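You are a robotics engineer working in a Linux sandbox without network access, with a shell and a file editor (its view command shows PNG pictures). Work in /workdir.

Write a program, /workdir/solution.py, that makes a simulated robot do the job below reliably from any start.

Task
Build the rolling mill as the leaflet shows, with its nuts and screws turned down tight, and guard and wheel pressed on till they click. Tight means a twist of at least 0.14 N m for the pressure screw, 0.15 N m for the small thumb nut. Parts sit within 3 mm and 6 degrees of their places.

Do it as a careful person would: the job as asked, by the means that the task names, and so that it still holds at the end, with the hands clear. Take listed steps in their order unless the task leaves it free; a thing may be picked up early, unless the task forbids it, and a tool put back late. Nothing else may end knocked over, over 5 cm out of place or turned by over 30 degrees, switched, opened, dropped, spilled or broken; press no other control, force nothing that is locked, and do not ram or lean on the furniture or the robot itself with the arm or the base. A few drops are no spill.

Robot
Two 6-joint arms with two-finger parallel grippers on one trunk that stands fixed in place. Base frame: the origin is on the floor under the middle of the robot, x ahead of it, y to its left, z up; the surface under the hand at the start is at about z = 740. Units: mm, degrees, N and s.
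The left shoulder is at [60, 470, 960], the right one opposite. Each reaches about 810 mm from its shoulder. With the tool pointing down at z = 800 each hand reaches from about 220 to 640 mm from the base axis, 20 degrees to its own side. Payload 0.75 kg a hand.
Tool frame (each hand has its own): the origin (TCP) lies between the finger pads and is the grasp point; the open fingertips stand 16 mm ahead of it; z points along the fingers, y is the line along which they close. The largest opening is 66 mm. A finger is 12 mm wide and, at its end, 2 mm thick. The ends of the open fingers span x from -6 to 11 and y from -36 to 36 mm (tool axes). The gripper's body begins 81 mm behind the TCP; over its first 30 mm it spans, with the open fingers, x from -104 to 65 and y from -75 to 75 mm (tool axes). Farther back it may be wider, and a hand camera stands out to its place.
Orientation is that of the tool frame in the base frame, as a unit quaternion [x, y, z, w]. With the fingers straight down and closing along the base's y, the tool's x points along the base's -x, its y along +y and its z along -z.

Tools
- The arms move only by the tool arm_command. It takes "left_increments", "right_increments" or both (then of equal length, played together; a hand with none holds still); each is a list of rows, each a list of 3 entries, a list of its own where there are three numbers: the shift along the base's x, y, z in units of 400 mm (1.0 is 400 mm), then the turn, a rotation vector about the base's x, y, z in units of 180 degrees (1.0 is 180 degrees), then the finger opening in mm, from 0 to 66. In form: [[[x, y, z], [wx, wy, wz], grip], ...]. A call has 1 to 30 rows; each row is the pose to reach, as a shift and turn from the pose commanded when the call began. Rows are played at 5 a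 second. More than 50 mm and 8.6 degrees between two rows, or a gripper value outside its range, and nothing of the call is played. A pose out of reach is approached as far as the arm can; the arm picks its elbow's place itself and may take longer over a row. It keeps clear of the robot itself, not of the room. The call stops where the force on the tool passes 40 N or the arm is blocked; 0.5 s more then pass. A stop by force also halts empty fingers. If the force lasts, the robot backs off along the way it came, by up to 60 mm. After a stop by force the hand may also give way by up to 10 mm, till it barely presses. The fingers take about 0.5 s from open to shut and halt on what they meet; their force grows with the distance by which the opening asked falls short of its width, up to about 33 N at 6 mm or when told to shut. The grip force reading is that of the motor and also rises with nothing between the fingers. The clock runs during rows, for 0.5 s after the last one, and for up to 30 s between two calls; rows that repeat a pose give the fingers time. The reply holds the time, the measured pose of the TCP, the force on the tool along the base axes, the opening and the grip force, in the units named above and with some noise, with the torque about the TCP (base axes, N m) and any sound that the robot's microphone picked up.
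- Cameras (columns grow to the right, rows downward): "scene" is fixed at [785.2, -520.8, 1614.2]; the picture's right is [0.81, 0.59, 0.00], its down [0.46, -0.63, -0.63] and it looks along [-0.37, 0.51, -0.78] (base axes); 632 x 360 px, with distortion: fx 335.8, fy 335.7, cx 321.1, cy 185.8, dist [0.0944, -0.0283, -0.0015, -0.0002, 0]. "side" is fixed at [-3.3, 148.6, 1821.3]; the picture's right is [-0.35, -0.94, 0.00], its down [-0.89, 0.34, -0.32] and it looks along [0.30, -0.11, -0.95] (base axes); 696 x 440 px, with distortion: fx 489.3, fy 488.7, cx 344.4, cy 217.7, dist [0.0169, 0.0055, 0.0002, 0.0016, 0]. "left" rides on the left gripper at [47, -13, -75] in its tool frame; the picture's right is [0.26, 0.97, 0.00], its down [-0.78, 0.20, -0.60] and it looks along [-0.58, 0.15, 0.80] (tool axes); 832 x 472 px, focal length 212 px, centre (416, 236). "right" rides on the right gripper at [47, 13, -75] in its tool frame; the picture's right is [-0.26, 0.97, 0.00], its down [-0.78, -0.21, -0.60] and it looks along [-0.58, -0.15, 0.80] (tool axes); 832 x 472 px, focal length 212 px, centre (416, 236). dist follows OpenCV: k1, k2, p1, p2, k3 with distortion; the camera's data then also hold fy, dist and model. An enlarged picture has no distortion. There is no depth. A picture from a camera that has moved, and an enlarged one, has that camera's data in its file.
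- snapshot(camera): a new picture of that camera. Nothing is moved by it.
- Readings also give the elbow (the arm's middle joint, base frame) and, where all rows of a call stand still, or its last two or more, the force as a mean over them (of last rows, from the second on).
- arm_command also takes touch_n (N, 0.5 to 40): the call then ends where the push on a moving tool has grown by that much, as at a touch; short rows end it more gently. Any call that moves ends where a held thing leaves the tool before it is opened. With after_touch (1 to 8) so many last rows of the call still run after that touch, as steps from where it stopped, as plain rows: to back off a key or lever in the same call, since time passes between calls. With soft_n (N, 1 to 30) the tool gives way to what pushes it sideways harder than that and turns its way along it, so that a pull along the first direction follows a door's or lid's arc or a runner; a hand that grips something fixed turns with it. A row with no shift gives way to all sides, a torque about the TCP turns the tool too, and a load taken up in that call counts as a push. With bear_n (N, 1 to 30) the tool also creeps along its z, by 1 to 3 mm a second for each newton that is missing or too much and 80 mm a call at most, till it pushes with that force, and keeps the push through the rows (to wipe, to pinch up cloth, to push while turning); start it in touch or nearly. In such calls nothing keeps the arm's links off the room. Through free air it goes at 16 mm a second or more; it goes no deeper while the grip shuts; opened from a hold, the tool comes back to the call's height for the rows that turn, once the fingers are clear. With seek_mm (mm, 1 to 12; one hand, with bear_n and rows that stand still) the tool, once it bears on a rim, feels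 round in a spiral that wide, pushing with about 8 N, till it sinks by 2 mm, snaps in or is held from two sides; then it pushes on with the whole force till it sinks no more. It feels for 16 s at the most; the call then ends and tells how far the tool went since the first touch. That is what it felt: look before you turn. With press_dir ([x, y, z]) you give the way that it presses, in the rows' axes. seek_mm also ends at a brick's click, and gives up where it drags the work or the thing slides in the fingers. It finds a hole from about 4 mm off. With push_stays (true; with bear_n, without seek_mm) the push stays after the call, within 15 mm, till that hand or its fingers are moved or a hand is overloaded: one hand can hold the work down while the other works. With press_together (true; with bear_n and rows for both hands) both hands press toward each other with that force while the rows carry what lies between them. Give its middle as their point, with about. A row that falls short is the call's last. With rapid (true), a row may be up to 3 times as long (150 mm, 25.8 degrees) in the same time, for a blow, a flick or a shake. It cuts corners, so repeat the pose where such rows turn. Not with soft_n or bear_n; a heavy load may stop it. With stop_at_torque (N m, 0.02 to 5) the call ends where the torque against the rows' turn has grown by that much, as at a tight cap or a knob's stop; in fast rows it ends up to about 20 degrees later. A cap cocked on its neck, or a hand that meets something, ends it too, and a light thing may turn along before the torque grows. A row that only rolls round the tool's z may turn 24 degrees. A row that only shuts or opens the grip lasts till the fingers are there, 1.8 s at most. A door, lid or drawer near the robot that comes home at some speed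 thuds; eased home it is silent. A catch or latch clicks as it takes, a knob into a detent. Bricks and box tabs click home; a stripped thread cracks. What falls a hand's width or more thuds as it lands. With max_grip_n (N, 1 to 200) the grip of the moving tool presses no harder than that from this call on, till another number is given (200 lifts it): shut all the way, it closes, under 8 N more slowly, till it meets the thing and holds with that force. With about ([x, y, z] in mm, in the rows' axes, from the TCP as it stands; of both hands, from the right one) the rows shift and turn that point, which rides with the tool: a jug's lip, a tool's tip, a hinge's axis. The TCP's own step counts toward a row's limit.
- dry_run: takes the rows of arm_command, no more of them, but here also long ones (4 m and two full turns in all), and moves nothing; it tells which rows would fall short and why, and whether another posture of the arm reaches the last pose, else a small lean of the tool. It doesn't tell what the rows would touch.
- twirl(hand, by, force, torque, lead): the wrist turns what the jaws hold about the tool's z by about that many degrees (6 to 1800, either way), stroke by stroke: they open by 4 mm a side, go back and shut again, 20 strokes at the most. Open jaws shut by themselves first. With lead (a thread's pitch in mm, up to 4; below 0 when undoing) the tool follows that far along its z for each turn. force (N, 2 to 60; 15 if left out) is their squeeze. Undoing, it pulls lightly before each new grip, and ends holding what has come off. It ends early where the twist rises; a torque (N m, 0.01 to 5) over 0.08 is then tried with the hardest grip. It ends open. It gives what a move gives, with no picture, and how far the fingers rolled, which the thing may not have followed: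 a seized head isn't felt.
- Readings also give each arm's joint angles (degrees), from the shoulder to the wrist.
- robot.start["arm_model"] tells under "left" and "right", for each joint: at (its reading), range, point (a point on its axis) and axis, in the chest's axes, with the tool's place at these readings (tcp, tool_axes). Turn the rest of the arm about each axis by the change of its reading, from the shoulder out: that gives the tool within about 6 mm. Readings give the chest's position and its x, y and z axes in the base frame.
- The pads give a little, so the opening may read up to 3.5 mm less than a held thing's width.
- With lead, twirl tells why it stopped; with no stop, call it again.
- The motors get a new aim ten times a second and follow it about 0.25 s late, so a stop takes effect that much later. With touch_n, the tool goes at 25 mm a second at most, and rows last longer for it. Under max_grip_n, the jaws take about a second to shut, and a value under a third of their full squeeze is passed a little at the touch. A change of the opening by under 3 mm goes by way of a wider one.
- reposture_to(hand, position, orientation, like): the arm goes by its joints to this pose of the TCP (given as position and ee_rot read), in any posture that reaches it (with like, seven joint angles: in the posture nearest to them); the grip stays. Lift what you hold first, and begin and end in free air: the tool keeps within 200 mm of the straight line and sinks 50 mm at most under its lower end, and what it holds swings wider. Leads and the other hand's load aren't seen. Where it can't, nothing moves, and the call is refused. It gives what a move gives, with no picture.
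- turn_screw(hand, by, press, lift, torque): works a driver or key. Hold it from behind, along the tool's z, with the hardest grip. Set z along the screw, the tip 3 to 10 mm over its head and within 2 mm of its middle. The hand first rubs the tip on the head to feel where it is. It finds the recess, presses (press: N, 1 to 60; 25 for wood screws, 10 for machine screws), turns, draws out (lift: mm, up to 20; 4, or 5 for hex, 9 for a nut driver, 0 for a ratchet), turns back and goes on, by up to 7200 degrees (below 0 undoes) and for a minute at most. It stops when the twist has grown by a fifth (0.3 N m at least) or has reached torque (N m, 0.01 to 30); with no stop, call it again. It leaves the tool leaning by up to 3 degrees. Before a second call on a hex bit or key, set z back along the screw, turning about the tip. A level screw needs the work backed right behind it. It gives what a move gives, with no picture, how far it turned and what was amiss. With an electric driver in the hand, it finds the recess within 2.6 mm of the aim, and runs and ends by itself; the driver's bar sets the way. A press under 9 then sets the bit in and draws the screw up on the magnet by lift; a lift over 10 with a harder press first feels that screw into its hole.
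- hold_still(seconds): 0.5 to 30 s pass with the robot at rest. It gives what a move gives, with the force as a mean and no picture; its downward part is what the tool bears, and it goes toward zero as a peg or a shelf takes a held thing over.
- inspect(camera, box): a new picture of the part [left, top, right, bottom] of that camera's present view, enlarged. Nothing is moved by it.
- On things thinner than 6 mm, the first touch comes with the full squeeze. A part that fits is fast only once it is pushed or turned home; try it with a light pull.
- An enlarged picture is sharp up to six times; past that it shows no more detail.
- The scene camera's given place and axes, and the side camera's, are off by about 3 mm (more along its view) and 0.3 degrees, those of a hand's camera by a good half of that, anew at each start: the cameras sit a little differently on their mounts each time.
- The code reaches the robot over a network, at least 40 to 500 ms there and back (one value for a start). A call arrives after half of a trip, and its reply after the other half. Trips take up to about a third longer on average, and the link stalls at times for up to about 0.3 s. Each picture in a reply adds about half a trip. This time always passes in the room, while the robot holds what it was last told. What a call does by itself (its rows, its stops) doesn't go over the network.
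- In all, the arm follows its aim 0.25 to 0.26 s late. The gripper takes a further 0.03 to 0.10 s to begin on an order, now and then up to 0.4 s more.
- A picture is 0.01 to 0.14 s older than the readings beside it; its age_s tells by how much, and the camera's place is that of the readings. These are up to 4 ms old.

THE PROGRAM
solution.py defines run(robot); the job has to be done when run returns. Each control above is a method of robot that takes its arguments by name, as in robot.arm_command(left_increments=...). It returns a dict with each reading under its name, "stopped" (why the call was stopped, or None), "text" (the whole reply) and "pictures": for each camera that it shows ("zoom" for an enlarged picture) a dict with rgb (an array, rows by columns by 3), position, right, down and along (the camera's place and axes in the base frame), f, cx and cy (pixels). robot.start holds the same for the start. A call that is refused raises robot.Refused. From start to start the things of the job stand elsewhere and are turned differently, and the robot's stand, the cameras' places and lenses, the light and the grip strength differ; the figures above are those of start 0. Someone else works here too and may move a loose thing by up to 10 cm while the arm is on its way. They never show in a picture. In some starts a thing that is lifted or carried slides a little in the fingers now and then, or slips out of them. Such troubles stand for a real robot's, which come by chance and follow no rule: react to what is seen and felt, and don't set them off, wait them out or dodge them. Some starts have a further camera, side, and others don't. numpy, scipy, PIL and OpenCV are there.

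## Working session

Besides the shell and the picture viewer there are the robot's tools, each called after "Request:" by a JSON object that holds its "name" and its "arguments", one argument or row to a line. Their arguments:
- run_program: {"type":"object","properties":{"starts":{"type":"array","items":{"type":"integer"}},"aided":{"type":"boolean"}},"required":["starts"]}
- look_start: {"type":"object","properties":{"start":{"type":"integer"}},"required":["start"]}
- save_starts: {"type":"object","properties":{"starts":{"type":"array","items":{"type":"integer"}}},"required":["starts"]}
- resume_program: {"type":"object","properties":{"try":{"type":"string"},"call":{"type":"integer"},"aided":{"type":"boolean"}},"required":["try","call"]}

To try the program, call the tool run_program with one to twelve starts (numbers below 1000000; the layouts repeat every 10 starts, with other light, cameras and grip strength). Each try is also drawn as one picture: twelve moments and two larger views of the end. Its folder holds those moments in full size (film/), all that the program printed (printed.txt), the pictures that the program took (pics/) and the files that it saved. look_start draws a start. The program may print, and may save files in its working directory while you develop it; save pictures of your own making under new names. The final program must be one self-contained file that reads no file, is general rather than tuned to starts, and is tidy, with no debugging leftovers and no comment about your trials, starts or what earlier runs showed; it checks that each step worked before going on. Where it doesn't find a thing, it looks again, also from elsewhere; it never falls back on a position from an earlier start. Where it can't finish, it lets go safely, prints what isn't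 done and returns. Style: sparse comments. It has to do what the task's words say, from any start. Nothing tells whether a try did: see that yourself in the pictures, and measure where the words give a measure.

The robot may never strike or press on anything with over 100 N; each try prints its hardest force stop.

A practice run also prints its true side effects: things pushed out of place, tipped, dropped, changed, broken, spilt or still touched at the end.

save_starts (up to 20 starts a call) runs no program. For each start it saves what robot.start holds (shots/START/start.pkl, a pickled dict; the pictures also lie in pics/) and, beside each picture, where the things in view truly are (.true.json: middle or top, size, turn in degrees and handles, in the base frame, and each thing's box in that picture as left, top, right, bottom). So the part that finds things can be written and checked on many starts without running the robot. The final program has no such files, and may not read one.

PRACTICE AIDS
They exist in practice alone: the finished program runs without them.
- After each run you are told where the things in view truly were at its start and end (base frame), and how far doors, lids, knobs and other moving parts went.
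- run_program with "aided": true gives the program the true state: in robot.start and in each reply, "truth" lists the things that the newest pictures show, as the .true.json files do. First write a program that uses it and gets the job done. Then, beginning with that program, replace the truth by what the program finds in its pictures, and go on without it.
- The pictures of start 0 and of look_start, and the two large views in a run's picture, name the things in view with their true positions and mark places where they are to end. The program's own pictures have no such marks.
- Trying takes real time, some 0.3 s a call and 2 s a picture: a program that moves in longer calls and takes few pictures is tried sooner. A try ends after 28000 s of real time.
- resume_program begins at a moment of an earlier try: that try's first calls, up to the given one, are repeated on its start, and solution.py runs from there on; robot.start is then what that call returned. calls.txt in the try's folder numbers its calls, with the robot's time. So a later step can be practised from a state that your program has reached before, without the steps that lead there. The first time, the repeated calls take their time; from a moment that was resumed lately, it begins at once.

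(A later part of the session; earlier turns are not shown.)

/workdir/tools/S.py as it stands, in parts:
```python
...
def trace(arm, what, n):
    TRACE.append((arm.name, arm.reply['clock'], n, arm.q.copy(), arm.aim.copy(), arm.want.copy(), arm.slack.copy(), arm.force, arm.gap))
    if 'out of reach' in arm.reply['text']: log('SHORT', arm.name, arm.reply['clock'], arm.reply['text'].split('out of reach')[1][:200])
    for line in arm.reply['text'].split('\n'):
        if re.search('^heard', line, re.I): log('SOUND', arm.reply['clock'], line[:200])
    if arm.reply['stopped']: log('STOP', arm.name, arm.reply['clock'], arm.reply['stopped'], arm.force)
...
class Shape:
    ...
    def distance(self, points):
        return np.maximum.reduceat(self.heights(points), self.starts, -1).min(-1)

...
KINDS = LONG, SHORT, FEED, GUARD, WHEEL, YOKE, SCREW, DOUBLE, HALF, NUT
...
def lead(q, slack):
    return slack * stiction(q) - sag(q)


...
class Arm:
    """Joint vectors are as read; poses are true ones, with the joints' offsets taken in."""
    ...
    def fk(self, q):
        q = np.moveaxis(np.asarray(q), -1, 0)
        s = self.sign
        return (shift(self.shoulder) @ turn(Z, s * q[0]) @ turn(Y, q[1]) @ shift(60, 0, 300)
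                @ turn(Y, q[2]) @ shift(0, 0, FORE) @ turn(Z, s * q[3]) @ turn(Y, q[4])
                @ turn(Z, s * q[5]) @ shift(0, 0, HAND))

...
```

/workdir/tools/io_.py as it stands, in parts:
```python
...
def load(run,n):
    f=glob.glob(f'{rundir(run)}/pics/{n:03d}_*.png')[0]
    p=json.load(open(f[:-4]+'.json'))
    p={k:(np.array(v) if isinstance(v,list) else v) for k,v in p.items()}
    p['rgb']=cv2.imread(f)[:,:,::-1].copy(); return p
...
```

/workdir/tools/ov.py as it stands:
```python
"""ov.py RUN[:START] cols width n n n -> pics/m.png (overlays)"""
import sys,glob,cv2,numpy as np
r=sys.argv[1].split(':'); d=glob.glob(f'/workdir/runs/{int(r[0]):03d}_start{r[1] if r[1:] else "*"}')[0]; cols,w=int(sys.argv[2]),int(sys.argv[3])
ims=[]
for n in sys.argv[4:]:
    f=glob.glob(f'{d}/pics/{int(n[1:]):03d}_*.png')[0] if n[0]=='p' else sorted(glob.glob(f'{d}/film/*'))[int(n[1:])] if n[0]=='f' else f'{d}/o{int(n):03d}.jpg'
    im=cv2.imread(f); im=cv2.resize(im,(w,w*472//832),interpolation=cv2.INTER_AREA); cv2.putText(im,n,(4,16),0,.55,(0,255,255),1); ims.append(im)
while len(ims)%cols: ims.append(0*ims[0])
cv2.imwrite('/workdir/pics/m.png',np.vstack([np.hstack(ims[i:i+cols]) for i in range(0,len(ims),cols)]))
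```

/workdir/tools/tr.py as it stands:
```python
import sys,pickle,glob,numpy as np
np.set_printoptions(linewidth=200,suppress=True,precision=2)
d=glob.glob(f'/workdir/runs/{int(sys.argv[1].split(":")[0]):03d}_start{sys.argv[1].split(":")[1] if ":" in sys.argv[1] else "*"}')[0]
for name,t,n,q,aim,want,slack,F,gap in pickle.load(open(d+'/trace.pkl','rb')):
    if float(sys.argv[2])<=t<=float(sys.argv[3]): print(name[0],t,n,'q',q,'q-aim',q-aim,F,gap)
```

```bash
cd /workdir/tools && cat > t30.py <<'E'
import sys,pickle,glob,numpy as np,os
np.set_printoptions(linewidth=200,suppress=True,precision=1)
rows=[]
for d in sorted(glob.glob('/workdir/runs/0[23]*_start*')):
    if not os.path.exists(d+'/trace.pkl'): continue
    try: tr=pickle.load(open(d+'/trace.pkl','rb'))
    except Exception as e: continue
    prev=None
    for name,t,n,q,aim,want,slack,F,gap in tr:
        r=np.radians
        ex=306*np.sin(r(q[1]+11.3)); wx=ex+300*np.sin(r(q[1]+q[2]))
        e=q[1]-aim[1]
        if e>2.9 and abs(q[0]-aim[0])<1 and n<12: rows.append((d[-12:],name[0],round(t),n,round(ex),round(wx),round(e,1),round(gap,1),F,q[3:5]))
print(len(rows))
for r in rows:
    if r[6]>3.6: print(*r)
E
python3 t30.py | tail -70
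```

```text
351
/033_start25 l 453 8 278 563 6.0 0.0 [-1.3  1.2 -0.7] [-14.9  55.4]
/034_start25 l 397 5 247 516 3.7 31.2 [  2.6  -0.8 -13.7] [ 4.7 83.1]
/034_start25 r 451 8 165 437 4.9 0.0 [6.5 1.6 3.4] [-1.7 58.9]
/034_start25 r 486 2 288 582 3.7 11.4 [ 5.1 29.9 -6.8] [-39.5  71.3]
/036_start30 l 890 5 256 532 3.7 31.5 [ -2.4   0.9 -14. ] [ 3.7 83.9]
/036_start30 l 1061 5 259 539 4.1 31.3 [ -1.5   0.5 -14. ] [-0.6 72.4]
/036_start30 r 1868 1 300 598 4.0 65.9 [ 7.5 14.5 -3.5] [ -7.2 127.1]
/036_start30 l 2238 5 276 566 3.7 28.6 [-1.8  3.2 -8.5] [ 7.  47.5]
/036_start31 l 410 8 251 508 6.2 0.0 [-1.5  0.8  2.9] [32.3 51.7]
/036_start31 r 919 7 277 577 3.7 55.6 [-2.2 -3.1 -6.4] [-16.5  79. ]
/036_start31 r 920 1 277 577 3.7 65.8 [ 0.6  0.9 -6.6] [-16.7  79.1]
/036_start31 r 1005 6 263 544 3.8 32.5 [17.  18.  -4.5] [21.1 32.6]
/036_start31 r 1452 5 279 566 4.3 19.6 [ 0.8  0.1 -9.9] [-2.2 74.2]
/036_start31 r 1474 2 240 537 3.7 19.2 [16.4 22.8 -0.6] [ 2.5 82.9]
/036_start31 r 1511 5 269 533 3.9 19.2 [16.8 10.1 -8.5] [35.7 86.3]
/036_start31 r 2236 5 265 533 4.7 0.0 [ 0.  -1.   4.8] [ 8.5 38.5]
/036_start33 l 776 5 259 532 4.0 30.1 [  0.3   0.6 -14.6] [-13.9  66.4]
/036_start33 l 810 7 270 557 4.3 28.3 [  6.5  -7.9 -13.6] [ 6.4 66.2]
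/036_start33 l 844 8 302 602 9.4 28.0 [ 0.4  0.1 -3.9] [-11.5 104. ]
/036_start33 l 847 8 299 598 11.4 28.0 [-17.6  27.8  -0.1] [-11.1 101.5]
/036_start33 l 849 8 297 595 9.9 28.0 [-17.   26.8  -1.1] [-10.7  99.8]
/036_start39 l 1461 7 261 561 3.7 19.7 [-0.6  1.2 -7.8] [-42.3  93.6]
/036_start39 r 3079 2 296 577 4.0 11.7 [  4.8  29.2 -11.4] [-57.7  38.2]
/036_start39 r 3081 2 295 575 4.2 11.7 [  5.7  28.8 -10.4] [-58.8  37.5]
/036_start39 r 3082 2 293 572 4.2 11.7 [  5.6  26.9 -10.6] [-60.   36.8]
/036_start39 r 3083 2 291 569 3.9 11.7 [  5.2  27.4 -11. ] [-60.7  36.1]
/036_start39 r 3085 5 288 561 4.0 11.7 [  5.3  27.6 -12.4] [-63.2  34.1]
/036_start39 r 3090 2 295 576 4.3 11.7 [  6.5  28.6 -11.5] [-58.2  38.5]
/036_start39 r 3091 2 293 573 4.1 11.7 [  5.5  28.  -10.7] [-58.9  38.1]
/036_start39 r 3092 2 292 572 4.2 11.7 [  4.   23.  -10.5] [-59.5  38. ]
/036_start39 r 3094 5 289 566 4.3 11.7 [  5.9  29.5 -11.6] [-61.2  36.5]
/036_start39 r 3099 2 294 576 3.8 11.7 [  6.6  29.2 -10.2] [-58.1  39.5]
/036_start39 r 3100 2 294 575 4.1 11.7 [  4.8  27.7 -10.9] [-59.3  39. ]
/036_start39 r 3101 2 293 573 4.3 11.7 [  6.4  26.4 -11.5] [-60.3  38.5]
/036_start39 r 3103 5 289 565 4.2 11.7 [  6.5  27.7 -11.4] [-62.8  36.8]
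/036_start39 r 3104 4 287 559 3.9 11.7 [  6.1  26.3 -11.6] [-64.7  35.5]
/036_start39 r 3106 2 286 558 3.9 11.7 [  6.1  27.1 -11.9] [-65.1  35. ]
/036_start39 r 3107 2 286 557 4.2 11.7 [  4.2  25.8 -12.3] [-65.1  35. ]
/038_start42 l 731 7 236 499 3.7 31.6 [  0.3  -0.9 -14.9] [-6.3 53.7]
/038_start42 l 1110 7 290 581 3.9 43.7 [  0.3  -1.4 -11.5] [34.8 35.9]
/038_start42 l 1113 9 290 584 5.9 43.7 [ 17.2 -19.4 -19. ] [30.2 41.3]
/038_start42 l 1119 9 286 585 3.7 43.7 [ 5.7 -5.5 -9.3] [24.6 53.4]
/038_start42 l 1407 7 254 548 3.7 19.5 [ 1.9 -2.6 -9.8] [-27.5  58.2]
/038_start42 r 1688 7 287 578 3.8 19.5 [ 0.2  0.  -8.8] [-63.1  66. ]
/038_start44 r 572 5 263 497 3.9 29.8 [-7.4 -2.   0. ] [70.6 52.6]
/038_start44 l 691 5 268 529 5.9 16.0 [-4.6 17.6 -1. ] [-43.   52.6]
/038_start44 r 691 5 282 558 4.8 16.0 [-23.5 -12.2   0.2] [26.9 98.8]
/038_start44 l 905 7 233 495 3.8 31.5 [  1.1   0.4 -14.3] [-4.1 53.9]
/038_start44 l 1077 7 273 552 6.2 31.3 [ 20.4  -7.5 -21.8] [13.4 63.9]
/038_start44 l 1081 8 272 558 6.0 31.3 [ 21.7  -7.7 -23. ] [12.8 70.8]
/038_start44 l 1120 7 271 549 6.2 31.5 [ 20.9  -7.4 -22.4] [13.4 62.5]
/038_start44 l 1124 8 270 556 5.8 31.5 [ 21.2  -7.5 -22.6] [12.6 71.2]
/038_start44 l 1170 7 242 505 4.0 30.2 [  1.7   0.6 -14.7] [ 6.3 42.9]
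/038_start44 l 1182 8 258 556 5.1 30.2 [  4.4 -10.1 -15.7] [-21.1  64.5]
/038_start44 l 1242 7 246 510 4.1 31.5 [  1.    0.4 -13.8] [11.3 45. ]
/038_start44 l 1252 2 284 584 4.3 31.5 [ 17.3 -35.   -5.6] [-5.3 74.9]
/038_start44 l 1254 2 285 585 5.0 31.5 [  5.  -11.9   0.1] [-5.3 74. ]
/038_start44 l 1255 2 285 585 5.8 31.5 [  9.4 -19.3  -2.7] [-5.5 72.5]
/038_start44 l 1257 2 284 584 6.2 31.5 [ 13.4 -28.1  -5.2] [-5.5 70.4]
/038_start44 l 1258 2 285 583 6.9 31.5 [-14.1  27.   -5.5] [-5.1 68.8]
/038_start45 l 789 7 252 527 3.7 31.2 [  1.   -0.1 -14.7] [-2.2 74. ]
/038_start45 r 1017 11 272 571 3.7 43.8 [26.2 20.3 -1.3] [24.7 69. ]
```

```bash
cd /workdir/tools && cat > t31.py <<'E'
import sys,pickle,glob,numpy as np,os,types
from S import *
np.set_printoptions(linewidth=200,suppress=True,precision=2)
for k in KINDS:
    c=k.shape.corners; lo,hi=c.min(0),c.max(0); P=np.random.rand(60000,3)*(hi-lo)+lo
    print(k.name,round((k.shape.distance(P)<0).mean()*np.prod(hi-lo)/1000*7.85*9.81/1000,2),end='; ')
print()
st=pickle.load(open('/workdir/shots/0/start.pkl','rb')); arms={n:Arm(types.SimpleNamespace(start=st),n) for n in('left','right')}
data={}
for d in sorted(glob.glob('/workdir/runs/03[3-8]_start*')):
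    if not os.path.exists(d+'/trace.pkl'): continue
    tr=pickle.load(open(d+'/trace.pkl','rb'))
    for name,t,n,q,aim,want,slack,F,gap in tr:
        if n<14 or abs(q-aim).max()>6: continue
        a=arms[name]; T=a.fk(q); r=np.radians
        tx=(T[:2,3]-a.shoulder[:2])@[np.cos(r(a.sign*q[0])),np.sin(r(a.sign*q[0]))]; ex=306*np.sin(r(q[1]+11.3))
        if abs(q-aim)[0]>0.4: continue
        res=q-aim+lead(q,slack)
        key='roller' if 30<gap<31.9 else 'feed' if 42.8<gap<43.9 else 'yoke' if 19<gap<19.9 else 'open' if gap>65 else 'wheel' if 11<gap<12.2 else 'screw' if 28.2<gap<29.3 else 'guard' if 48<gap<49 else None
        data.setdefault(key,[]).append(np.r_[tx,tx-ex,res,slack])
for key,v in data.items():
    v=np.array(v); print(key,len(v))
    for j,col in ((1,0),(2,1)):
        for s in (1,-1):
            m=v[:,8+j]*s>0.9
            if m.sum()>2: print('   q',j+1,'slack',s,m.sum(),'res/lever(m)',np.percentile(v[m,2+j]/v[m,col]*1000,[25,50,75]),'res',np.percentile(v[m,2+j],[25,50,75]))
E
python3 t31.py
```

```text
long roller 5.48; short roller 5.25; feed table 2.3; guard 2.11; wheel 5.25; yoke 2.05; pressure screw 0.87; double bearing 1.86; half bearing 0.89; nut 0.36; 
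open 435
   q 2 slack 1 304 res/lever(m) [-1.2  -0.56 -0.04] res [-0.54 -0.28 -0.02]
   q 2 slack -1 130 res/lever(m) [-2.9  -1.4  -0.33] res [-0.61 -0.34 -0.1 ]
   q 3 slack 1 302 res/lever(m) [-1.28 -0.01  1.21] res [-0.34 -0.    0.31]
   q 3 slack -1 128 res/lever(m) [-1.29 -0.3   0.48] res [-0.4  -0.09  0.16]
None 515
   q 2 slack 1 336 res/lever(m) [-0.17  0.66  1.09] res [-0.08  0.33  0.57]
   q 2 slack -1 18 res/lever(m) [-2.42 -0.72 -0.1 ] res [-0.47 -0.26 -0.05]
   q 3 slack 1 312 res/lever(m) [0.2  1.04 1.89] res [0.06 0.29 0.56]
   q 3 slack -1 43 res/lever(m) [-2.4  -0.87 -0.34] res [-0.54 -0.23 -0.09]
roller 24
   q 2 slack 1 24 res/lever(m) [0.39 0.82 1.15] res [0.2  0.45 0.6 ]
   q 3 slack 1 24 res/lever(m) [0.74 2.19 3.39] res [0.22 0.62 0.92]
wheel 19
   q 2 slack 1 19 res/lever(m) [0.34 0.57 0.89] res [0.18 0.3  0.57]
   q 3 slack 1 3 res/lever(m) [-0.86  0.1   0.78] res [-0.18  0.02  0.18]
   q 3 slack -1 16 res/lever(m) [-1.17  0.33  0.76] res [-0.39  0.12  0.3 ]
yoke 59
   q 2 slack 1 58 res/lever(m) [-0.45  0.57  2.71] res [-0.23  0.35  1.59]
   q 3 slack 1 44 res/lever(m) [-0.62  0.69  2.52] res [-0.19  0.2   0.81]
   q 3 slack -1 13 res/lever(m) [-5.7   0.45  1.57] res [-0.88  0.13  0.48]
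guard 6
   q 2 slack 1 6 res/lever(m) [-0.5  -0.23  2.61] res [-0.26 -0.13  1.04]
   q 3 slack 1 6 res/lever(m) [-0.97 -0.37  0.47] res [-0.32 -0.13  0.16]
screw 11
   q 2 slack 1 5 res/lever(m) [-1.23  1.02  5.05] res [-0.57  0.66  2.82]
   q 3 slack 1 5 res/lever(m) [-1.2  -0.74  0.58] res [-0.42 -0.27  0.14]
feed 14
   q 2 slack 1 11 res/lever(m) [-1.33  0.02  0.43] res [-0.64  0.01  0.2 ]
   q 2 slack -1 3 res/lever(m) [-0.89 -0.1   2.21] res [-0.17 -0.02  0.43]
   q 3 slack 1 12 res/lever(m) [0.02 0.92 3.34] res [0.01 0.28 1.06]
```

```bash
cd /workdir/tools && cat > t32.py <<'E'
import sys,pickle,glob,numpy as np,os,types
from S import *
np.set_printoptions(linewidth=200,suppress=True,precision=2)
st=pickle.load(open('/workdir/shots/0/start.pkl','rb')); arms={n:Arm(types.SimpleNamespace(start=st),n) for n in('left','right')}
data={}
for d in sorted(glob.glob('/workdir/runs/03[3-8]_start*')):
    if not os.path.exists(d+'/trace.pkl'): continue
    tr=pickle.load(open(d+'/trace.pkl','rb'))
    for a0,b0,c0 in zip(tr,tr[1:],tr[2:]):
        name,t,n,q,aim,want,slack,F,gap=c0
        if not(a0[0]==b0[0]==name and b0[2]==1 and a0[8]>b0[8]+3 and n in(5,6,7,8) and abs(gap-b0[8])<2): continue
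        a=arms[name]; T=a.fk(q); r=np.radians
        rise=(a.fk(want)-a.fk(b0[5]))[2,3]
        if rise<30: continue
        tx=(T[:2,3]-a.shoulder[:2])@[np.cos(r(a.sign*q[0])),np.sin(r(a.sign*q[0]))]; ex=306*np.sin(r(q[1]+11.3)); wx=ex+300*np.sin(r(q[1]+q[2]))
        key='roller' if 30<gap<31.9 else 'feed' if 42.8<gap<43.9 else 'yoke' if 19<gap<19.9 else 'wheel' if 11<gap<12.2 else 'screw' if 28.2<gap<29.3 else 'guard' if 48<gap<49 else 'nut' if 21<gap<22.5 else 'bearing' if 24<gap<25 else None
        data.setdefault(key,[]).append((wx,tx,(T-a.fk(want))[2,3],F[2],d[-2:]+name[0]))
for key,v in data.items():
    v.sort(); print(key,len(v),' '.join(f'{w:.0f}/{t:.0f}:{z:.0f},{f:.0f}' for w,t,z,f,d in v[-14:]))
E
python3 t32.py; sed -n 1,45p ../src/10_shape.py
```

```text
bearing 55 544/544:-0,-10 547/604:-2,-8 552/584:-6,-10 553/603:-4,-9 554/576:-4,-10 554/457:-2,-7 556/567:-2,-8 561/621:-5,-8 562/594:-6,-9 563/447:-1,-7 565/449:-3,-9 567/589:-4,-9 573/589:-5,-9 586/613:-2,-8
roller 19 506/525:-9,-14 510/447:-7,-14 510/570:-16,-14 513/448:-8,-14 516/449:-7,-14 517/448:-8,-14 527/501:-10,-15 532/531:-12,-15 532/473:-9,-14 539/507:-9,-14 539/527:-11,-14 541/560:-14,-13 549/570:-35,-22 552/571:-34,-22
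None 35 503/590:-1,-8 511/607:-1,-8 515/510:-0,-10 535/533:-7,-11 544/418:-2,-10 547/670:-2,-9 551/616:-1,-7 560/584:-5,-9 561/429:-3,-9 566/589:-7,-10 567/652:-5,-10 572/740:-1,-13 583/606:-1,-7 584/566:-4,-9
wheel 8 373/454:-2,-12 434/456:-2,-9 439/458:-2,-11 472/570:-3,-10 479/525:-3,-10 496/470:-3,-9 502/525:-2,-9 522/505:-5,-9
nut 27 459/362:-1,-7 460/484:-1,-8 473/507:1,-7 503/523:1,-8 523/564:-2,-8 540/632:1,-8 551/628:-5,-8 553/487:1,-8 554/553:-0,-8 556/548:1,-7 561/552:-0,-8 563/553:2,-8 565/555:2,-7 569/625:1,-7
feed 11 289/251:-1,-13 335/385:-2,-11 411/470:-6,-11 417/430:-3,-12 419/484:-5,-11 478/523:-4,-10 481/377:-0,-9 538/593:-8,-10 546/544:-5,-10 580/606:-8,-11 581/713:-13,-12
guard 5 448/323:-3,-10 486/503:2,-9 546/614:-3,-8 566/531:-2,-8 569/654:-5,-8
yoke 26 520/565:-7,-10 522/499:-1,-10 533/468:0,-8 536/475:-4,-9 537/522:-2,-10 539/429:0,-8 552/448:-4,-9 552/447:-4,-9 553/448:-2,-9 553/445:-6,-9 566/563:-6,-10 570/685:-2,-8 572/686:-4,-8 575/690:-3,-8
screw 7 421/448:0,-8 465/486:-1,-8 483/561:-1,-8 548/647:-4,-8 566/657:-4,-8 566/702:-5,-10 579/629:-1,-7

# ---------------------------------------------------------------- shapes

def span(size):
    return sorted(size) if np.ndim(size) else (-size, size)


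def circle(centre, axis, radius, count=24, arc=(0, 360)):
    angles = np.radians(np.linspace(*arc, count + 1))[:, None]
    u = np.roll(axis, 1)
    return np.asarray(centre) + radius * (np.cos(angles) * u + np.sin(angles) * np.cross(axis, u))


class Shape:
    """Convex solids, and the edges of them that a picture can show."""

    def __init__(self):
        self.solids, self.creases, self.lines, self.rods = [], [], [], []

    def block(self, x, y, z, inset=0.0, edges=True):
        (x0, x1), (y0, y1), (z0, z1) = span(x), span(y), span(z)
        low, high = (np.array([(x0 + i, y0 + i, h), (x1 - i, y0 + i, h),
                               (x1 - i, y1 - i, h), (x0 + i, y1 - i, h)])
                     for i, h in ((0, z0), (inset, z1)))
        self.solids.append(np.r_[low, high])
        if edges:
            for k in range(4):
                self.creases += [(low[k - 1], low[k]), (high[k - 1], high[k]), (low[k], high[k])]

    def line(self, points):
        self.lines += zip(points[:-1], points[1:])

    def ring(self, centre, axis, radius, **options):
        self.line(circle(centre, axis, radius, **options))

    def rod(self, axis, ends, radius, at=(0, 0, 0), rims=(True, True)):
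        a, b = (np.asarray(at) + axis * end for end in ends)
        self.solids.append(np.r_[circle(a, axis, radius, 16)[1:], circle(b, axis, radius, 16)[1:]])
        self.rods.append((a, b, radius))
        for centre in itertools.compress((a, b), rims):
            self.ring(centre, axis, radius)

    def finish(self, spacing=1.0):
        self.spacing = spacing
        self.corners = np.concatenate(self.solids)
```

```bash
cd /workdir && G="creep\|\[o\|home" W=210 tools/P 38 45 827 960
```

```text
DONE 13 nut 1495.80
route nut 1.81 right seat 1367.00
 examine nut 0.83 [0.83 1. 0. 1.] [-1.85 -0.64 -0.73 3.82 -3.66 -6.07]
 righted nut 35.72 35.76
 spot grey [653.42 -178.44 750.] None
pick right nut [683.46 -351.42 746.71] cost 0.04 1.09 0.67 tilt 29.02 open 34.30 22.30 askew 0 lead 71.48
 gap 22.00 [-14.3 -2.6 4.4]
 righted nut 23.11 60.00
 held nut 0.73 0.78 [0.01 0.09 -0.01 0.29 1.39 0.67] 22.00
 frame 0.75 0.05 [0.16 0.18 3.64 0.7 0.07 0.94]
 engage nut 0 0 in 0.51 of 6.50 [2.83 1.12] [3. 4.9 10.2]
 engage nut 0 0 in 1.12 of 6.50 [3.67 0.72] [1.7 1.9 5.6]
 righted nut 28.80 60.00
 held nut 0.77 0.78 [-0.02 6.31 0. -0.66 -0.4 1.28] 22.00
 frame 0.75 0.04 [0.13 0.27 -1.8 0.44 0.21 -0.6]
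 engage nut 0 0 in 1.62 of 6.50 [2.44 -0.65] [0.5 1.3 9.7]
 engage nut 0 0 in 6.93 of 6.50 [1.38 -0.9] [-4.5 -6.6 2.]
 in nut early 0.00 short 6.14 [0.52 -0.47 0.09 -0.05 1.63 6.15] [-3.6 -5.3 2.8] False
 frame 0.70 0.17 [-0.31 -0.21 -3.7 -0.19 -0.41 -0.42]
gauge nut [0.82 0.82 0.82 0.82 0.82] 1.00 [0.17 -0.92 0.16 0.28 -0.17 6.57] ray 20.34
 stroke 5.6 1598.20 q7 -164.64 gap 21.60 F [-2.6 2.9 1.1] T 0.07 off [-0.4 0.1 4.71] lag -0.36
 stroke 4.6 1609.40 q7 -164.33 gap 21.60 F [3.5 -8.3 2.9] T 0.07 off [-0.93 0.56 5.18] lag -0.67
 stroke 3.6 1620.50 q7 -164.38 gap 21.60 F [-0.4 -2. 0.] T 0.01 off [-0.07 0.17 4.83] lag -0.62
 stroke 2.6 1634.30 q7 -164.36 gap 21.60 F [3.7 -7.3 2.6] T 0.07 off [0.12 0. 2.72] lag -0.64
 stroke 1.6 1645.60 q7 -164.43 gap 21.60 F [3.2 -5.1 0.] T 0.03 off [0.36 -0.54 2.45] lag -0.57
 stroke 0.6 1656.40 q7 -164.11 gap 21.60 F [-2.7 4.3 -0.1] T 0.03 off [1.01 -0.92 2.54] lag -0.89
STOP left 1668.10 stopped in row 11 (left hand): the torque grew by the amount asked; the commanded pose is now the measured one [0.9 -1.2 0.2]
 stroke 0.0 1668.10 q7 -39.13 gap 21.60 F [0.9 -1.2 0.2] T -0.06 off [-0.03 -0.24 1.07] lag 0.00
 settle [-0.15 0.17 0.65 -0.19 -0.32 0.03] [0.01 0. 0.49 0.4 0.8 -0.8] 1670.60
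 twists [0.19 0.25 0.25 0.1 0.14 0.2 0.31 0.23 0.11 0.12 0.29 0.28 0.13 0.08 0.2 0.29 0.17 0.14 0.16 0.3 0.26 0.17 0.09 0.23 0.27 0.15 0.13 0.17]
 stroke 0.0 1731.40 q7 -163.80 gap 22.00 F [2.4 -5.3 0.6] T 0.24 off [0.35 -0.39 2.04] lag -1.20
STOP left 1740.70 stopped in row 3 (left hand): the torque grew by the amount asked; the commanded pose is now the measured one [2.3 -5.5 2.5]
 stroke 0.0 1740.70 q7 144.28 gap 21.80 F [2.3 -5.5 2.5] T -0.14 off [0.44 0.45 -0.06] lag 0.00
 settle [0.1 0.08 0.97 -0.11 0.49 -0.09] [0. 0.16 0.25 -0.4 0.29 -0.98] 1743.20
 twists [0.11 0.11 0.24 0.32 0.19 0.11 0.18 0.28 0.25 0.14 0.13 0.26 0.27 0.12 0.08 0.18 0.27 0.2 0.1 0.11 0.3 0.21 0.16 0.05 0.27 0.24 0.23 0.13]
STOP left 1800.50 stopped in row 3 (left hand): the torque grew by the amount asked; the commanded pose is now the measured one [3.1 -3.5 2.]
 stroke 0.0 1800.50 q7 -43.80 gap 22.00 F [3.1 -3.5 2.] T -0.02 off [0.11 -1.13 1.79] lag 0.00
 settle [0.02 -0.14 1.22 0.4 0.22 -0.12] [0. 0. 0.17 -0.2 0.2 -0.5] 1803.00
 twists [0.19 0.12 0.17 0.37 0.23 0.12 0.11 0.25 0.2 0.16 0.03 0.25 0.21 0.18 0.16 0.18 0.28 0.21 0.15 0.07 0.22 0.28 0.18 0.09 0.2 0.3 0.24 0.16]
STOP left 1864.10 stopped in row 6 (left hand): the torque grew by the amount asked; the commanded pose is now the measured one [0.3 -0.2 0.9]
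 stroke 0.0 1864.10 q7 -135.56 gap 21.60 F [0.3 -0.2 0.9] T -0.09 off [0.71 -0.43 2.58] lag 0.00
 settle [-0. -0.11 0.23 0.2 0.21 -0.01] [0.01 0.12 0.23 -0.2 -0.01 -0.09] 1866.50
 twists [0.23 0.18 0.03 0.21 0.22 0.16 0.05 0.2 0.28 0.19 0.11 0.09 0.31 0.24 0.12 0.05 0.26 0.27 0.2 0.05 0.24 0.3 0.2 0.15 0.12 0.28 0.28 0.17]
 stroke 0.0 1928.70 q7 -163.46 gap 21.60 F [1.8 -3.3 -0.2] T 0.26 off [0.36 -0.18 2.24] lag -1.54
TROUBLE the nut does not get tight
 spot grey [218.45 294.6 750.] None
 spot grey [230.19 569.28 750.] None
 spot dark [218.45 294.6 750.] None
 spot dark [230.19 569.28 750.] None
 spot red [678.42 30.56 750.] None
 spot grey [654.28 127.22 750.] None
 spot grey [221.03 368.62 750.] None
 spot grey [220.62 463.71 750.] None
 spot grey [220.22 220.71 750.] None
 spot grey [229.79 92.91 750.] None
 spot grey [226.94 135.88 750.] None
 spot dark [221.03 368.62 750.] None
 spot dark [220.62 463.71 750.] None
 spot dark [220.22 220.71 750.] None
 spot dark [226.94 135.88 750.] None
 spot dark [224.85 103.4 750.] None
 spot copper [223.54 431. 750.] None
 spot grey [216.56 305.89 750.] None
 spot grey [223.48 185.01 750.] None
 spot dark [216.56 305.89 750.] None
 spot dark [228.89 169.19 750.] None
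 spot dark [224.17 208.42 750.] None
 spot brass [669.61 526.71 750.] None
 spot grey [639.9 157.06 750.] None
 spot grey [215.87 451.94 750.] None
 spot grey [216.73 191.7 750.] None
 spot grey [222.41 54.37 750.] None
```

```bash
cd /workdir && G="creep\|\[o\|home\|spot\|settle" W=230 tools/P 38 45 960 1140; grep -h twists runs/03[5-8]_start*/log.txt | grep -v "^$" | cut -c1-150 | awk 'NF<24'
```

```text
 righted yoke 2.11 0.00
 frame 0.72 0.15 [-0.55 -0.26 -0.12 -0.27 1.4 -1.35]
gauge nut [0.82 0.82 0.82 0.82 0.4] 1.00 [0.18 -1.35 0.21 -0.05 -0.16 1.63] ray 18.13
STOP left 2043.70 stopped in row 2 (left hand): the torque grew by the amount asked; the commanded pose is now the measured one [-2.8 3.9 0.2]
 stroke 0.6 2043.70 q7 160.51 gap 22.00 F [-2.8 3.9 0.2] T -0.07 off [-0.27 0.33 -0.54] lag 0.00
 twists [0.32 0.12 0.13 0.21 0.28 0.21 0.13 0.08 0.37 0.21 0.18 0.12 0.3 0.34]
 frame 0.82 0.07 [-0.36 -0.03 -0.13 0.01 1.81 -3.09]
gauge nut [0.84 0.84 0.85 0.4 0.41] 1.00 [1.77 0.33 -0.14 -0.36 -0.04 2.39] ray 19.62
DONE 14 nut 2080.20
route nut 1.21 right seat 2025.90
 examine nut 0.91 [0.94 0.95 0. 1.] [0.1 -7.78 3.32 1.06 -4.46 -8.54]
 righted nut 36.84 29.29
pick right nut [411.92 -488. 744.41] cost 0.00 1.08 0.08 tilt 2.87 open 34.30 22.30 askew 0 lead 66.12
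 gap 21.60 [-4.5 0.7 7.7]
 righted nut 30.24 60.00
 held nut 0.81 0.76 [0.2 8.51 0.05 1.78 1.17 -1.74] 21.60
 righted nut 18.87 60.00
 held nut 0.79 0.75 [0.24 1.14 0.07 0.31 0.13 -0.4] 21.60
 frame 0.61 0.16 [0.46 0.33 0.19 0.45 2.43 -3.89]
 engage nut 0 0 in 3.87 of 6.50 [-0.81 -0.82] [2.3 4.3 14.4]
 engage nut 0 0 in 3.87 of 6.50 [-0.81 -0.82] [2.3 4.3 14.4]
 in nut early 0.00 short 8.95 [0.08 0.49 -0.28 -1.1 -0.16 8.96] [0.9 3.3 15.2] False
 frame 0.61 0.13 [0.44 0.06 0.45 0.36 2.6 -3.87]
gauge nut [0.72 0.72 0.72 0.72 0.72] 1.00 [0.9 0.14 0.17 -0.29 0.1 8.99] ray 19.40
 stroke 6.5 2149.20 q7 164.95 gap 21.30 F [-6. -11.9 -0.2] T 0.07 off [-0.54 -2.87 8.42] lag 0.05
 stroke 5.5 2162.50 q7 164.37 gap 21.30 F [-8.5 -17.7 -2.6] T 0.02 off [-0.1 -1.16 6.13] lag 0.63
 stroke 4.5 2176.10 q7 164.69 gap 21.60 F [-8. -16.8 -11.1] T 0.09 off [0.01 -0.4 4.62] lag 0.31
 stroke 3.5 2189.70 q7 164.82 gap 21.60 F [0.2 0. -0.1] T 0.05 off [-0.18 -0.67 5.33] lag 0.18
 stroke 2.5 2202.60 q7 164.60 gap 21.60 F [-3.4 -6.4 -8.] T 0.04 off [-0.11 -0.89 2.02] lag 0.40
 stroke 1.5 2215.80 q7 164.73 gap 21.30 F [-6.7 -15.1 -11.2] T 0.08 off [-0.28 -0.89 0.92] lag 0.27
STOP right 2228.10 stopped in row 12 (right hand): the torque grew by the amount asked; the commanded pose is now the measured one [2.9 5.8 3.4]
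 stroke 0.5 2228.10 q7 63.39 gap 21.80 F [2.9 5.8 3.4] T -0.08 off [0.42 -1.49 -0.14] lag 0.00
 twists [0.11 0.2 0.24 0.18 0.15 0.13 0.25 0.25 0.18 0.23 0.25 0.53 0.16 0.37 0.18 0.32 0.35]
 frame 0.72 0.21 [1.55 0.1 -0.03 0.12 0.9 -2.64]
gauge nut [0.74 0.74 0.74 0.74 0.74] 1.00 [0.39 1.77 -0.24 0.31 -0.17 4.56] ray 19.07
TROUBLE the nut has jammed on its way down
 frame 0.60 0.25 [1.44 -0.02 0.01 -0.09 -3.42 -3.88]
gauge nut [0.73 0.73 0.73 0.73 0.73] 1.00 [0.55 1.48 -0.14 0.34 -0.18 5.69] ray 17.83
STOP right 2292.10 stopped in row 2 (right hand): the torque grew by the amount asked; the commanded pose is now the measured one [-4.8 -10.6 0.]
 stroke 4.7 2292.10 q7 -161.12 gap 22.00 F [-4.8 -10.6 0.] T -0.22 off [0.63 0.17 4.8] lag 0.00
 twists [0.21 0.12 0.21 0.3 0.21 0.07 0.13 0.28 0.22 0.19 0.09 0.27 0.26 0.14 0.05 0.12]
STOP right 2329.70 stopped in row 3 (right hand): the torque grew by the amount asked; the commanded pose is now the measured one [3.9 7.9 2.9]
 stroke 3.7 2329.70 q7 -44.26 gap 22.20 F [3.9 7.9 2.9] T 0.02 off [0.3 0.7 4.31] lag 0.00
 twists [0.24 0.18 0.14 0.31 0.27 0.16 0.05 0.2 0.29 0.24 0.15 0.17 0.26 0.2 0.04 0.14 0.31 0.25 0.16 0.09 0.23 0.23 0.17 0.1 0.12 0.36 0.19 0.15]
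STOP right 2392.50 stopped in row 5 (right hand): the torque grew by the amount asked; the commanded pose is now the measured one [2.9 6.3 3.5]
 stroke 2.7 2392.50 q7 107.74 gap 21.80 F [2.9 6.3 3.5] T -0.05 off [1.16 -0.68 5.09] lag 0.00
 twists [0.27 0.18 0.06 0.19 0.28 0.15 0.12 0.16 0.3 0.27 0.17 0.12 0.28 0.22 0.18 0.09 0.17 0.24 0.18 0.14 0.14 0.29 0.24 0.16 0.08 0.23 0.25 0.2]
 stroke 1.7 2456.70 q7 163.79 gap 21.60 F [2.2 3.1 2.9] T 0.22 off [0.63 1.03 4.73] lag 1.21
STOP right 2465.60 stopped in row 2 (right hand): the torque grew by the amount asked; the commanded pose is now the measured one [-2.4 -2.8 -1.3]
 stroke 0.7 2465.60 q7 -161.29 gap 21.80 F [-2.4 -2.8 -1.3] T -0.03 off [0.21 0.14 1.69] lag 0.00
 twists [0.23 0.23 0.15 0.09 0.27 0.28 0.17 0.14 0.26 0.25 0.17 0.06 0.2 0.28 0.18 0.06 0.11 0.32 0.27 0.11 0.08 0.26 0.27 0.16 0.09 0.22 0.26 0.2]
 stroke 0.0 2527.70 q7 164.58 gap 21.60 F [3.5 6.3 0.8] T 0.15 off [0.44 0.62 2.22] lag 0.42
STOP right 2537.00 stopped in row 2 (right hand): the torque grew by the amount asked; the commanded pose is now the measured one [-1.6 -3.8 -2.4]
 stroke 0.0 2537.00 q7 -160.46 gap 21.80 F [-1.6 -3.8 -2.4] T -0.14 off [0.03 -0.19 -0.61] lag 0.00
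 twists [0.27 0.24 0.17 0.04 0.19 0.22 0.09 0.05 0.22 0.27 0.18 0.1 0.11 0.25 0.21 0.13 0.09 0.25 0.21 0.2 0.11 0.2 0.25 0.18 0.12 0.12 0.28 0.21]
 stroke 0.0 2600.00 q7 164.36 gap 21.80 F [3. 6.2 2.3] T 0.11 off [0.56 0.72 3.13] lag 0.64
STOP right 2608.90 stopped in row 2 (right hand): the torque grew by the amount asked; the commanded pose is now the measured one [2.6 4.3 1.5]
 stroke 0.0 2608.90 q7 -160.13 gap 21.60 F [2.6 4.3 1.5] T -0.16 off [0.66 0.49 0.1] lag 0.00
 twists [0.27 0.25 0.15 0.15 0.22 0.21 0.21 0.09 0.13 0.27 0.31 0.12 0.11 0.25 0.31 0.12 0.08 0.25 0.2 0.2 0.1 0.1 0.29 0.23 0.13 0.07 0.29 0.22]
 stroke 0.0 2669.70 q7 164.10 gap 21.80 F [1.2 3.5 -0.4] T 0.07 off [0.32 0.71 1.52] lag 0.90
STOP right 2677.30 stopped in row 2 (right hand): the torque grew by the amount asked; the commanded pose is now the measured one [1.4 3.5 2.3]
 stroke 0.0 2677.30 q7 -158.27 gap 21.80 F [1.4 3.5 2.3] T -0.11 off [0.83 0.62 1.41] lag 0.00
TROUBLE the nut does not get tight
 frame 0.64 0.08 [0.07 0.17 0.28 0.25 -1.89 -1.28]
gauge nut [0.79 0.79 0.79 0.79 0.44] 1.00 [-1.65 -0.95 -0.21 -0.41 -0.11 2.46] ray 19.28
STOP right 2700.80 stopped in row 2 (right hand): the torque grew by the amount asked; the commanded pose is now the measured one [2.2 4.1 -3.5]
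 stroke 1.5 2700.80 q7 -157.08 gap 20.90 F [2.2 4.1 -3.5] T -0.41 off [6.73 3.94 2.27] lag 0.00
 twists [0.3 0.29 0.18 0.17 0.18 0.31 0.18 0.15 0.11 0.3 0.29 0.12 0.04 0.23 0.31 0.19 0.04 0.16 0.35 0.17 0.12 0.16 0.26 0.26 0.15 0.08 0.25 0.24]
 stroke 0.5 2764.20 q7 164.38 gap 21.80 F [1.5 2.4 1.] T 0.11 off [0.12 0.17 1.41] lag 0.62
STOP right 2772.00 stopped in row 2 (right hand): the torque grew by the amount asked; the commanded pose is now the measured one [-2.6 -5.3 0.2]
 stroke 0.0 2772.00 q7 -155.76 gap 22.00 F [-2.6 -5.3 0.2] T 0.01 off [0.68 -0.54 1.69] lag 0.00
 twists [0.17 0.24 0.16 0.16 0.14 0.3 0.3]
 frame 0.58 0.17 [0.53 0.02 -0.2 -0.75 -3.5 1.44]
gauge nut [0.73 0.73 0.39 0.32 0.33] 1.00 [0.48 2.45 -0.12 0.71 -0.47 -1.64] ray 19.06
DONE 15 nut 2795.50
route nut 4.17 right seat 2795.50
 examine nut 0.84 [0.84 0.99 0. 1.] [-0.16 0.03 0.82 -0.76 1.84 -1.01]
 righted nut 31.96 60.00
 twists [0.06 0.05 0.02 0.07 0.05 0.05 0.11 0.08 0.09 0.08 0.07 0.07 0.06]
 twists [0.09 0.17 0.23 0.05 0.04 0.18 0.29 0.3 ]
 twists [0.24 0.19 0.16 0.26 0.37]
 twists [0.11 0.04 0.02 0.09 0.05 0.02 0.07 0.11 0.03 0.07 0.03 0.06 0.07]
 twists [0.27 0.27]
 twists [0.25 0.27]
 twists [0.15 0.32 0.53]
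 twists [0.09 0.02 0.03 0.08 0.08 0. 0.09 0.05 0.07 0.01 0.07 0.07 0.07]
 twists [0.12 0.13 0.23 0.3 ]
 twists [0.24 0.2 ]
 twists [0.22 0.29]
 twists [0.16 0.23 0.29]
 twists [0.16 0.14 0.16 0.19 0.38 0.33]
 twists [0.16 0.15 0.07 0.23 0.3 ]
 twists [0.23 0.19 0.15 0.28 0.4 ]
 twists [0.34 0.21 0.19 0.35]
 twists [0.12 0.15 0.21 0.29 0.3 0.24]
 twists [0.29 0.14 0.17 0.25 0.33 0.28 0.19]
 twists [0.37 0.32]
 twists [0.32 0.55]
 twists [0.33 0.37]
 twists [0.26 0.28 0.24 0.12 0.15 0.29 0.29 0.19 0.07 0.26 0.3 0.17 0.15 0.19 0.37 0.26 0.22]
 twists [0.32 0.12 0.13 0.21 0.28 0.21 0.13 0.08 0.37 0.21 0.18 0.12 0.3 0.34]
 twists [0.11 0.2 0.24 0.18 0.15 0.13 0.25 0.25 0.18 0.23 0.25 0.53 0.16 0.37 0.18 0.32 0.35]
 twists [0.21 0.12 0.21 0.3 0.21 0.07 0.13 0.28 0.22 0.19 0.09 0.27 0.26 0.14 0.05 0.12]
 twists [0.17 0.24 0.16 0.16 0.14 0.3 0.3 ]
 twists [0.17 0.27 0.18 0.15 0.14 0.3 0.25 0.13 0. 0.27 0.29 0.21 0.13 0.21 0.51 0.25 0.51]
 twists [0.25 0.3 0.35 0.25]
 twists [0.29 0.3 0.43 0.34]
```

```bash
cd /workdir && G="\[o\|spot" W=150 tools/P 38 42 455 472; G="\[o\|spot" W=150 tools/P 38 42 604 618;  python3 tools/tr.py 38:42 572 584
```

```text
route double bearing 1.39 left seat 562.50
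 examine double bearing 0.88 [0.9 0.94 0. 1.] [-1.83 0.33 0.05 -1.51 0.04 2.57]
pick left double bearing [351.65 284.95 766.46] cost 0.05 0.81 0.52 tilt 40.21 open 37.00 25.00 askew 0 lead inf
 creep [-1.02 -0.43 0.29 0.88 -2.41 4.85] [8.5 -10.3 -3.]
 creep [-0.98 -0.45 0.37 0.87 -2.41 4.86] [0.3 0.4 -1.2]
 creep [-1.08 -0.51 0.26 1.09 -2.51 4.74] [3.2 -4. -0.5]
 creep [-1.13 -0.88 0.05 2.35 -2.37 4.28] [4.5 -4.2 1.7]
TROUBLE the hand met something by the double bearing
route double bearing 2.12 left seat 584.80
route half bearing 3.17 left seat 755.30
 examine half bearing 0.83 [0.86 0.95 0. 1.] [0.67 0.12 -0.11 -5.09 0.27 -0.34]
 righted half bearing 19.83 60.00
 examine half bearing 0.72 [0.85 1. 0. 0.72] [-0.03 -0.95 0.05 -6.43 -0.86 2.29]
 righted half bearing 21.69 52.08
lost half bearing [438.58 378.74 755.97]
pick left half bearing [438.58 378.74 755.97] cost 0.00 1.87 1.30 tilt 29.23 open 37.00 25 askew 0 lead 79.83
 creep [-0.34 -0.99 0.05 2.83 -0.18 5.77] [8.8 -0.4 -1.9]
 creep [-0.34 -0.99 0.06 2.14 -0.08 4.07] [11.8 -1.7 -1.]
 creep [-0.34 -0.99 0.06 1.84 -0.59 4.07] [9.2 -2. -1.]
 creep [-0.11 -0.98 -0. 1.51 -1.05 4.16] [-3.3 0.8 0.5]
TROUBLE the hand met something by the half bearing
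l 572.7 11 q [ 46.73  43.1   81.75 -19.85  92.94 -22.47] q-aim [-0.01 -0.29 -0.19  0.21  0.72 -0.22] [ 1.  -1.5  4.9] 65.9
l 577.4 4 q [ 45.77  41.3   85.61 -18.74  89.33 -23.3 ] q-aim [-0.02  2.03 -0.23  0.65  0.74 -0.18] [ 12.5 -11.7  -6.9] 37.1
l 578.4 2 q [ 45.61  41.22  86.95 -19.2   87.47 -22.81] q-aim [-0.    1.34 -0.06  0.66  0.49 -0.37] [  8.5 -10.3  -3. ] 37.1
l 579.5 2 q [ 45.6   41.24  86.92 -19.19  87.51 -22.74] q-aim [-0.04  1.04 -0.07  0.72  0.61 -0.32] [ 0.3  0.4 -1.2] 37.1
l 580.5 2 q [ 45.61  41.19  86.98 -19.23  87.36 -22.79] q-aim [-0.06  0.67  0.01  0.72  0.55 -0.35] [ 3.2 -4.  -0.5] 37.1
l 581.5 2 q [ 45.62  41.16  87.07 -19.53  87.02 -22.7 ] q-aim [-0.08  0.3   0.13  0.43  0.24 -0.27] [ 4.5 -4.2  1.7] 37.1
l 582.6 2 q [ 45.84  41.14  85.81 -19.15  88.33 -23.05] q-aim [-0.34  0.61  0.89  0.52 -0.07 -0.19] [-5.7  6.9 -1.1] 37.1
```

```bash
cd /workdir && G="spot" W=200 tools/P 38 45 1311 1380
```

```text
DONE 18 pressure screw 3376.00
route wheel 10.07 right seat 3376.00
 examine wheel 0.70 [0.71 0.97 0. 1.] [0.16 -0.53 -0.15 -3.46 2.55 1.57]
 righted wheel 5.58 24.72
 [o191]pick right wheel [515.35 -355.85 794.96] cost 1.18 3.64 5.25 tilt 25.04 open 24.20 12.20 askew 0 lead 30.29
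 creep [0.12 -0.15 -0.55 0.74 -0.74 1.26] [-11.1 -3.2 2.8]
 creep [0.14 -0.04 -0.08 0.27 1.02 1.06] [-11.7 -3.6 2.7]
 creep [0.17 -0.15 -0.18 0.13 0.21 0.8] [-10.4 -2.9 2.5]
 gap 11.70 [-3.4 -0.2 3.1]
 righted wheel -23.83 30.29
 held wheel 0.56 0.50 [0.92 0.92 -0.3 -1.22 0.61 -0.57] 11.70
 [o192] frame 0.67 0.26 [0.05 0.2 -0.12 0.87 2.02 1.49]
 [o193] [o194] creep [-0.56 -0.1 -0.16 -0.77 -2.86 -4.23] [2. 31.2 -7.6]
 creep [-0.58 -0.5 0.23 0.59 -1.92 -1.56] [2.1 31. -8.5]
 creep [-0.09 -0.5 -0.03 1.63 -0.19 -0.67] [2.9 29.4 -8.2]
 creep [-0.09 -0.5 -0.03 1.93 -0.39 -0.06] [1.5 27.1 -8.7]
 creep [0.07 -0.4 0.17 2.35 0.27 1.66] [2.5 23. -6.7]
 creep [-0.02 0.22 0.03 0.46 0.2 0.32] [-1.7 -6.4 -7.4]
 engage wheel 0 0 in 6.79 of 9 [-1.93 3.67] [2.7 27.9 -5.9]
 engage wheel 0 0 in 6.79 of 9 [-1.93 3.67] [2.7 27.9 -5.9]
 press [0.69 0. 0.47 0.22 2.75 5.98] [3. 22.3 -6.5] 0.00
STOP right 3422.00 stopped in row 1 (right hand): the held thing left the tool; the commanded pose is now the measured one [-0.1 -3.5 -0.3]
 in wheel early 0.00 short 0.44 [0.88 -0.09 0.3 1.53 0.58 8.96] [-1.1 -4.8 -6.2] False
press wheel 0 5 [-1.69 inf] [-0.11 -0.72 -0.68]
 frame 0.75 0.07 [0.33 -0.25 -0.2 0.03 1.28 0.56]
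 [o195] [o196] creep [-0.07 -0.06 0.66 1.49 0.66 0.68] [-6.6 5.9 5.8]
 creep [0.1 -0.05 -0.01 0.43 0.97 0.57] [-7.3 7.1 5.7]
 creep [-0.07 -0.32 0.09 1.69 0.35 0.19] [-4.5 4.7 5.3]
 creep [0.13 -0.36 -0.28 -0.18 0.99 -0.26] [-7.9 7.7 5.5]
 press [0.33 -0.15 0.03 2.41 6.14 0.08] [-10.7 23.4 14.6] 16.70
 press [0.43 -0.15 0.2 2.69 8.05 0.29] [-12.2 29.5 18.3] 16.70
STOP left 3455.80 stopped in row 2 (left hand): the force on the tool passed its limit at 40 N (the readings are from after the stop); the commanded pose is now the measured one [2.1 2.6 4.5]
 pressed [0.58 -0.23 -0.05 3.73 4.15 0.08] [2.1 2.6 4.5] False
 frame 0.72 0.14 [0.11 -0.17 -0.06 0.29 1.17 0.52]
 [o197] [o198] [o199]gauge wheel [0.14 0.16 0.17 0.2 0.22] 0.99 [-0.12 -0.52 0.82 16.03 0.06 -0.02] ray 36.72
 settle [-0.37 0.48 -1.2 2.63 -3.8 8.9] [-0.6 -0.47 -0.54 3.72 -3.78 6.87] 3470.70
 frame 0.75 0.09 [-0.71 -0.51 0.1 0.52 0.95 -1.39]
 [o200] [o201] [o202]gauge wheel [0.2 0.2 0.21 0.19 0.17] 1.00 [0.27 0.45 -0.37 8.53 -0.28 0.18] ray 21.61
 frame 0.60 0.25 [-0.27 0.07 -0.12 0.38 1.55 -0.47]
 [o203] [o204] [o205]gauge wheel [0.21 0.19 0.19 0.18 0.18] 1.00 [-0.02 0.25 0.15 -0.99 -0.04 0.03] ray 20.50
 frame 0.80 0.31 [-0.18 -0.12 -0.18 -0.21 1.17 0.88]
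 [o206] [o207] [o208]gauge wheel [0.15 0.13 0.14 0.15 0.17] 1.00 [0.02 -0.2 -0.43 15.88 -0.16 0.18] ray 51.25
UNSEAT wheel
TROUBLE the wheel is not in its place
route wheel 3.00 left seat 3492.40
 examine wheel 0.11 [0.26 0.87 0.57 0.99] [-3.6 1.43 2.28 3.26 -4.11 7.74]
 [o209]lost wheel [314.93 116.72 800.52]
TROUBLE the wheel is not where it was
```

```bash
cd /workdir && python3 tools/ov.py 38:45 3 640 191 192 193 194 196 199; sed -n 30,47p src/12_models.py; grep -n "def wheel_shape" -A22 src/12_models.py
```

```text
            s.ring((a * 12.5, 0, z), X, 7.4, count=10, arc=(180, 360) if z else (0, 180))
        if 0 not in grooves:
            s.line(np.array([(a * 12.5, -7.4, 0), (a * 12.5, 7.4, 0)]))
    s.block(12.5, 7.4, (7.3 * (0 in grooves), height - 7.3), edges=False)
    return s.finish(0.8)


def roller_shape(end, stub=False):
    s = Shape()
    s.rod(X, (-29.5, 29.5), 16)
    s.rod(X, (-31, 31), 14.5)
    s.rod(X, (-61.3, -31), 7, rims=(False, True))
    s.rod(X, (31, end), 7)
    s.rod(X, (-73.1, -61.3), 17.3)
    if stub:
        s.rod(X, (end, 88), 5)
    return s.finish(1.5)

95:def wheel_shape():
96-    s = Shape()
97-    s.rod(X, (-4, 4), 48)
98-    s.rod(X, (-10, 7.5), 12.1)
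99-    for a in range(0, 360, 30):
100-        s.solids.append(np.concatenate([circle((x, 0, 0), X, radius, 2, (a, a + 30))
101-                                        for x in (-6, 6) for radius in (40, 46)]))
102-    for x, radius in ((-6.1, 46), (6.1, 46), (-6.1, 39), (6.1, 39), (-10, 6.85), (7.5, 6.85)):
103-        s.ring((x, 0, 0), X, radius, count=48 if radius > 10 else 24)
104-    return s.finish(1.5)
105-
106-
107-def roller_board_shape():
108-    s = Shape()
109-    s.block(135, 111, (0, 8.6))
110-    for x, y in itertools.product((35, 97.6), (58, -34)):
111-        s.block((x - 14, x + 14), (y - 4.5, y + 4.5), (8.6, 35), edges=False)
112-    return s.finish(4)
113-
114-
115-def wheel_board_shape():
116-    s = Shape()
117-    s.block(144, 124.4, (0, 8.6))
```

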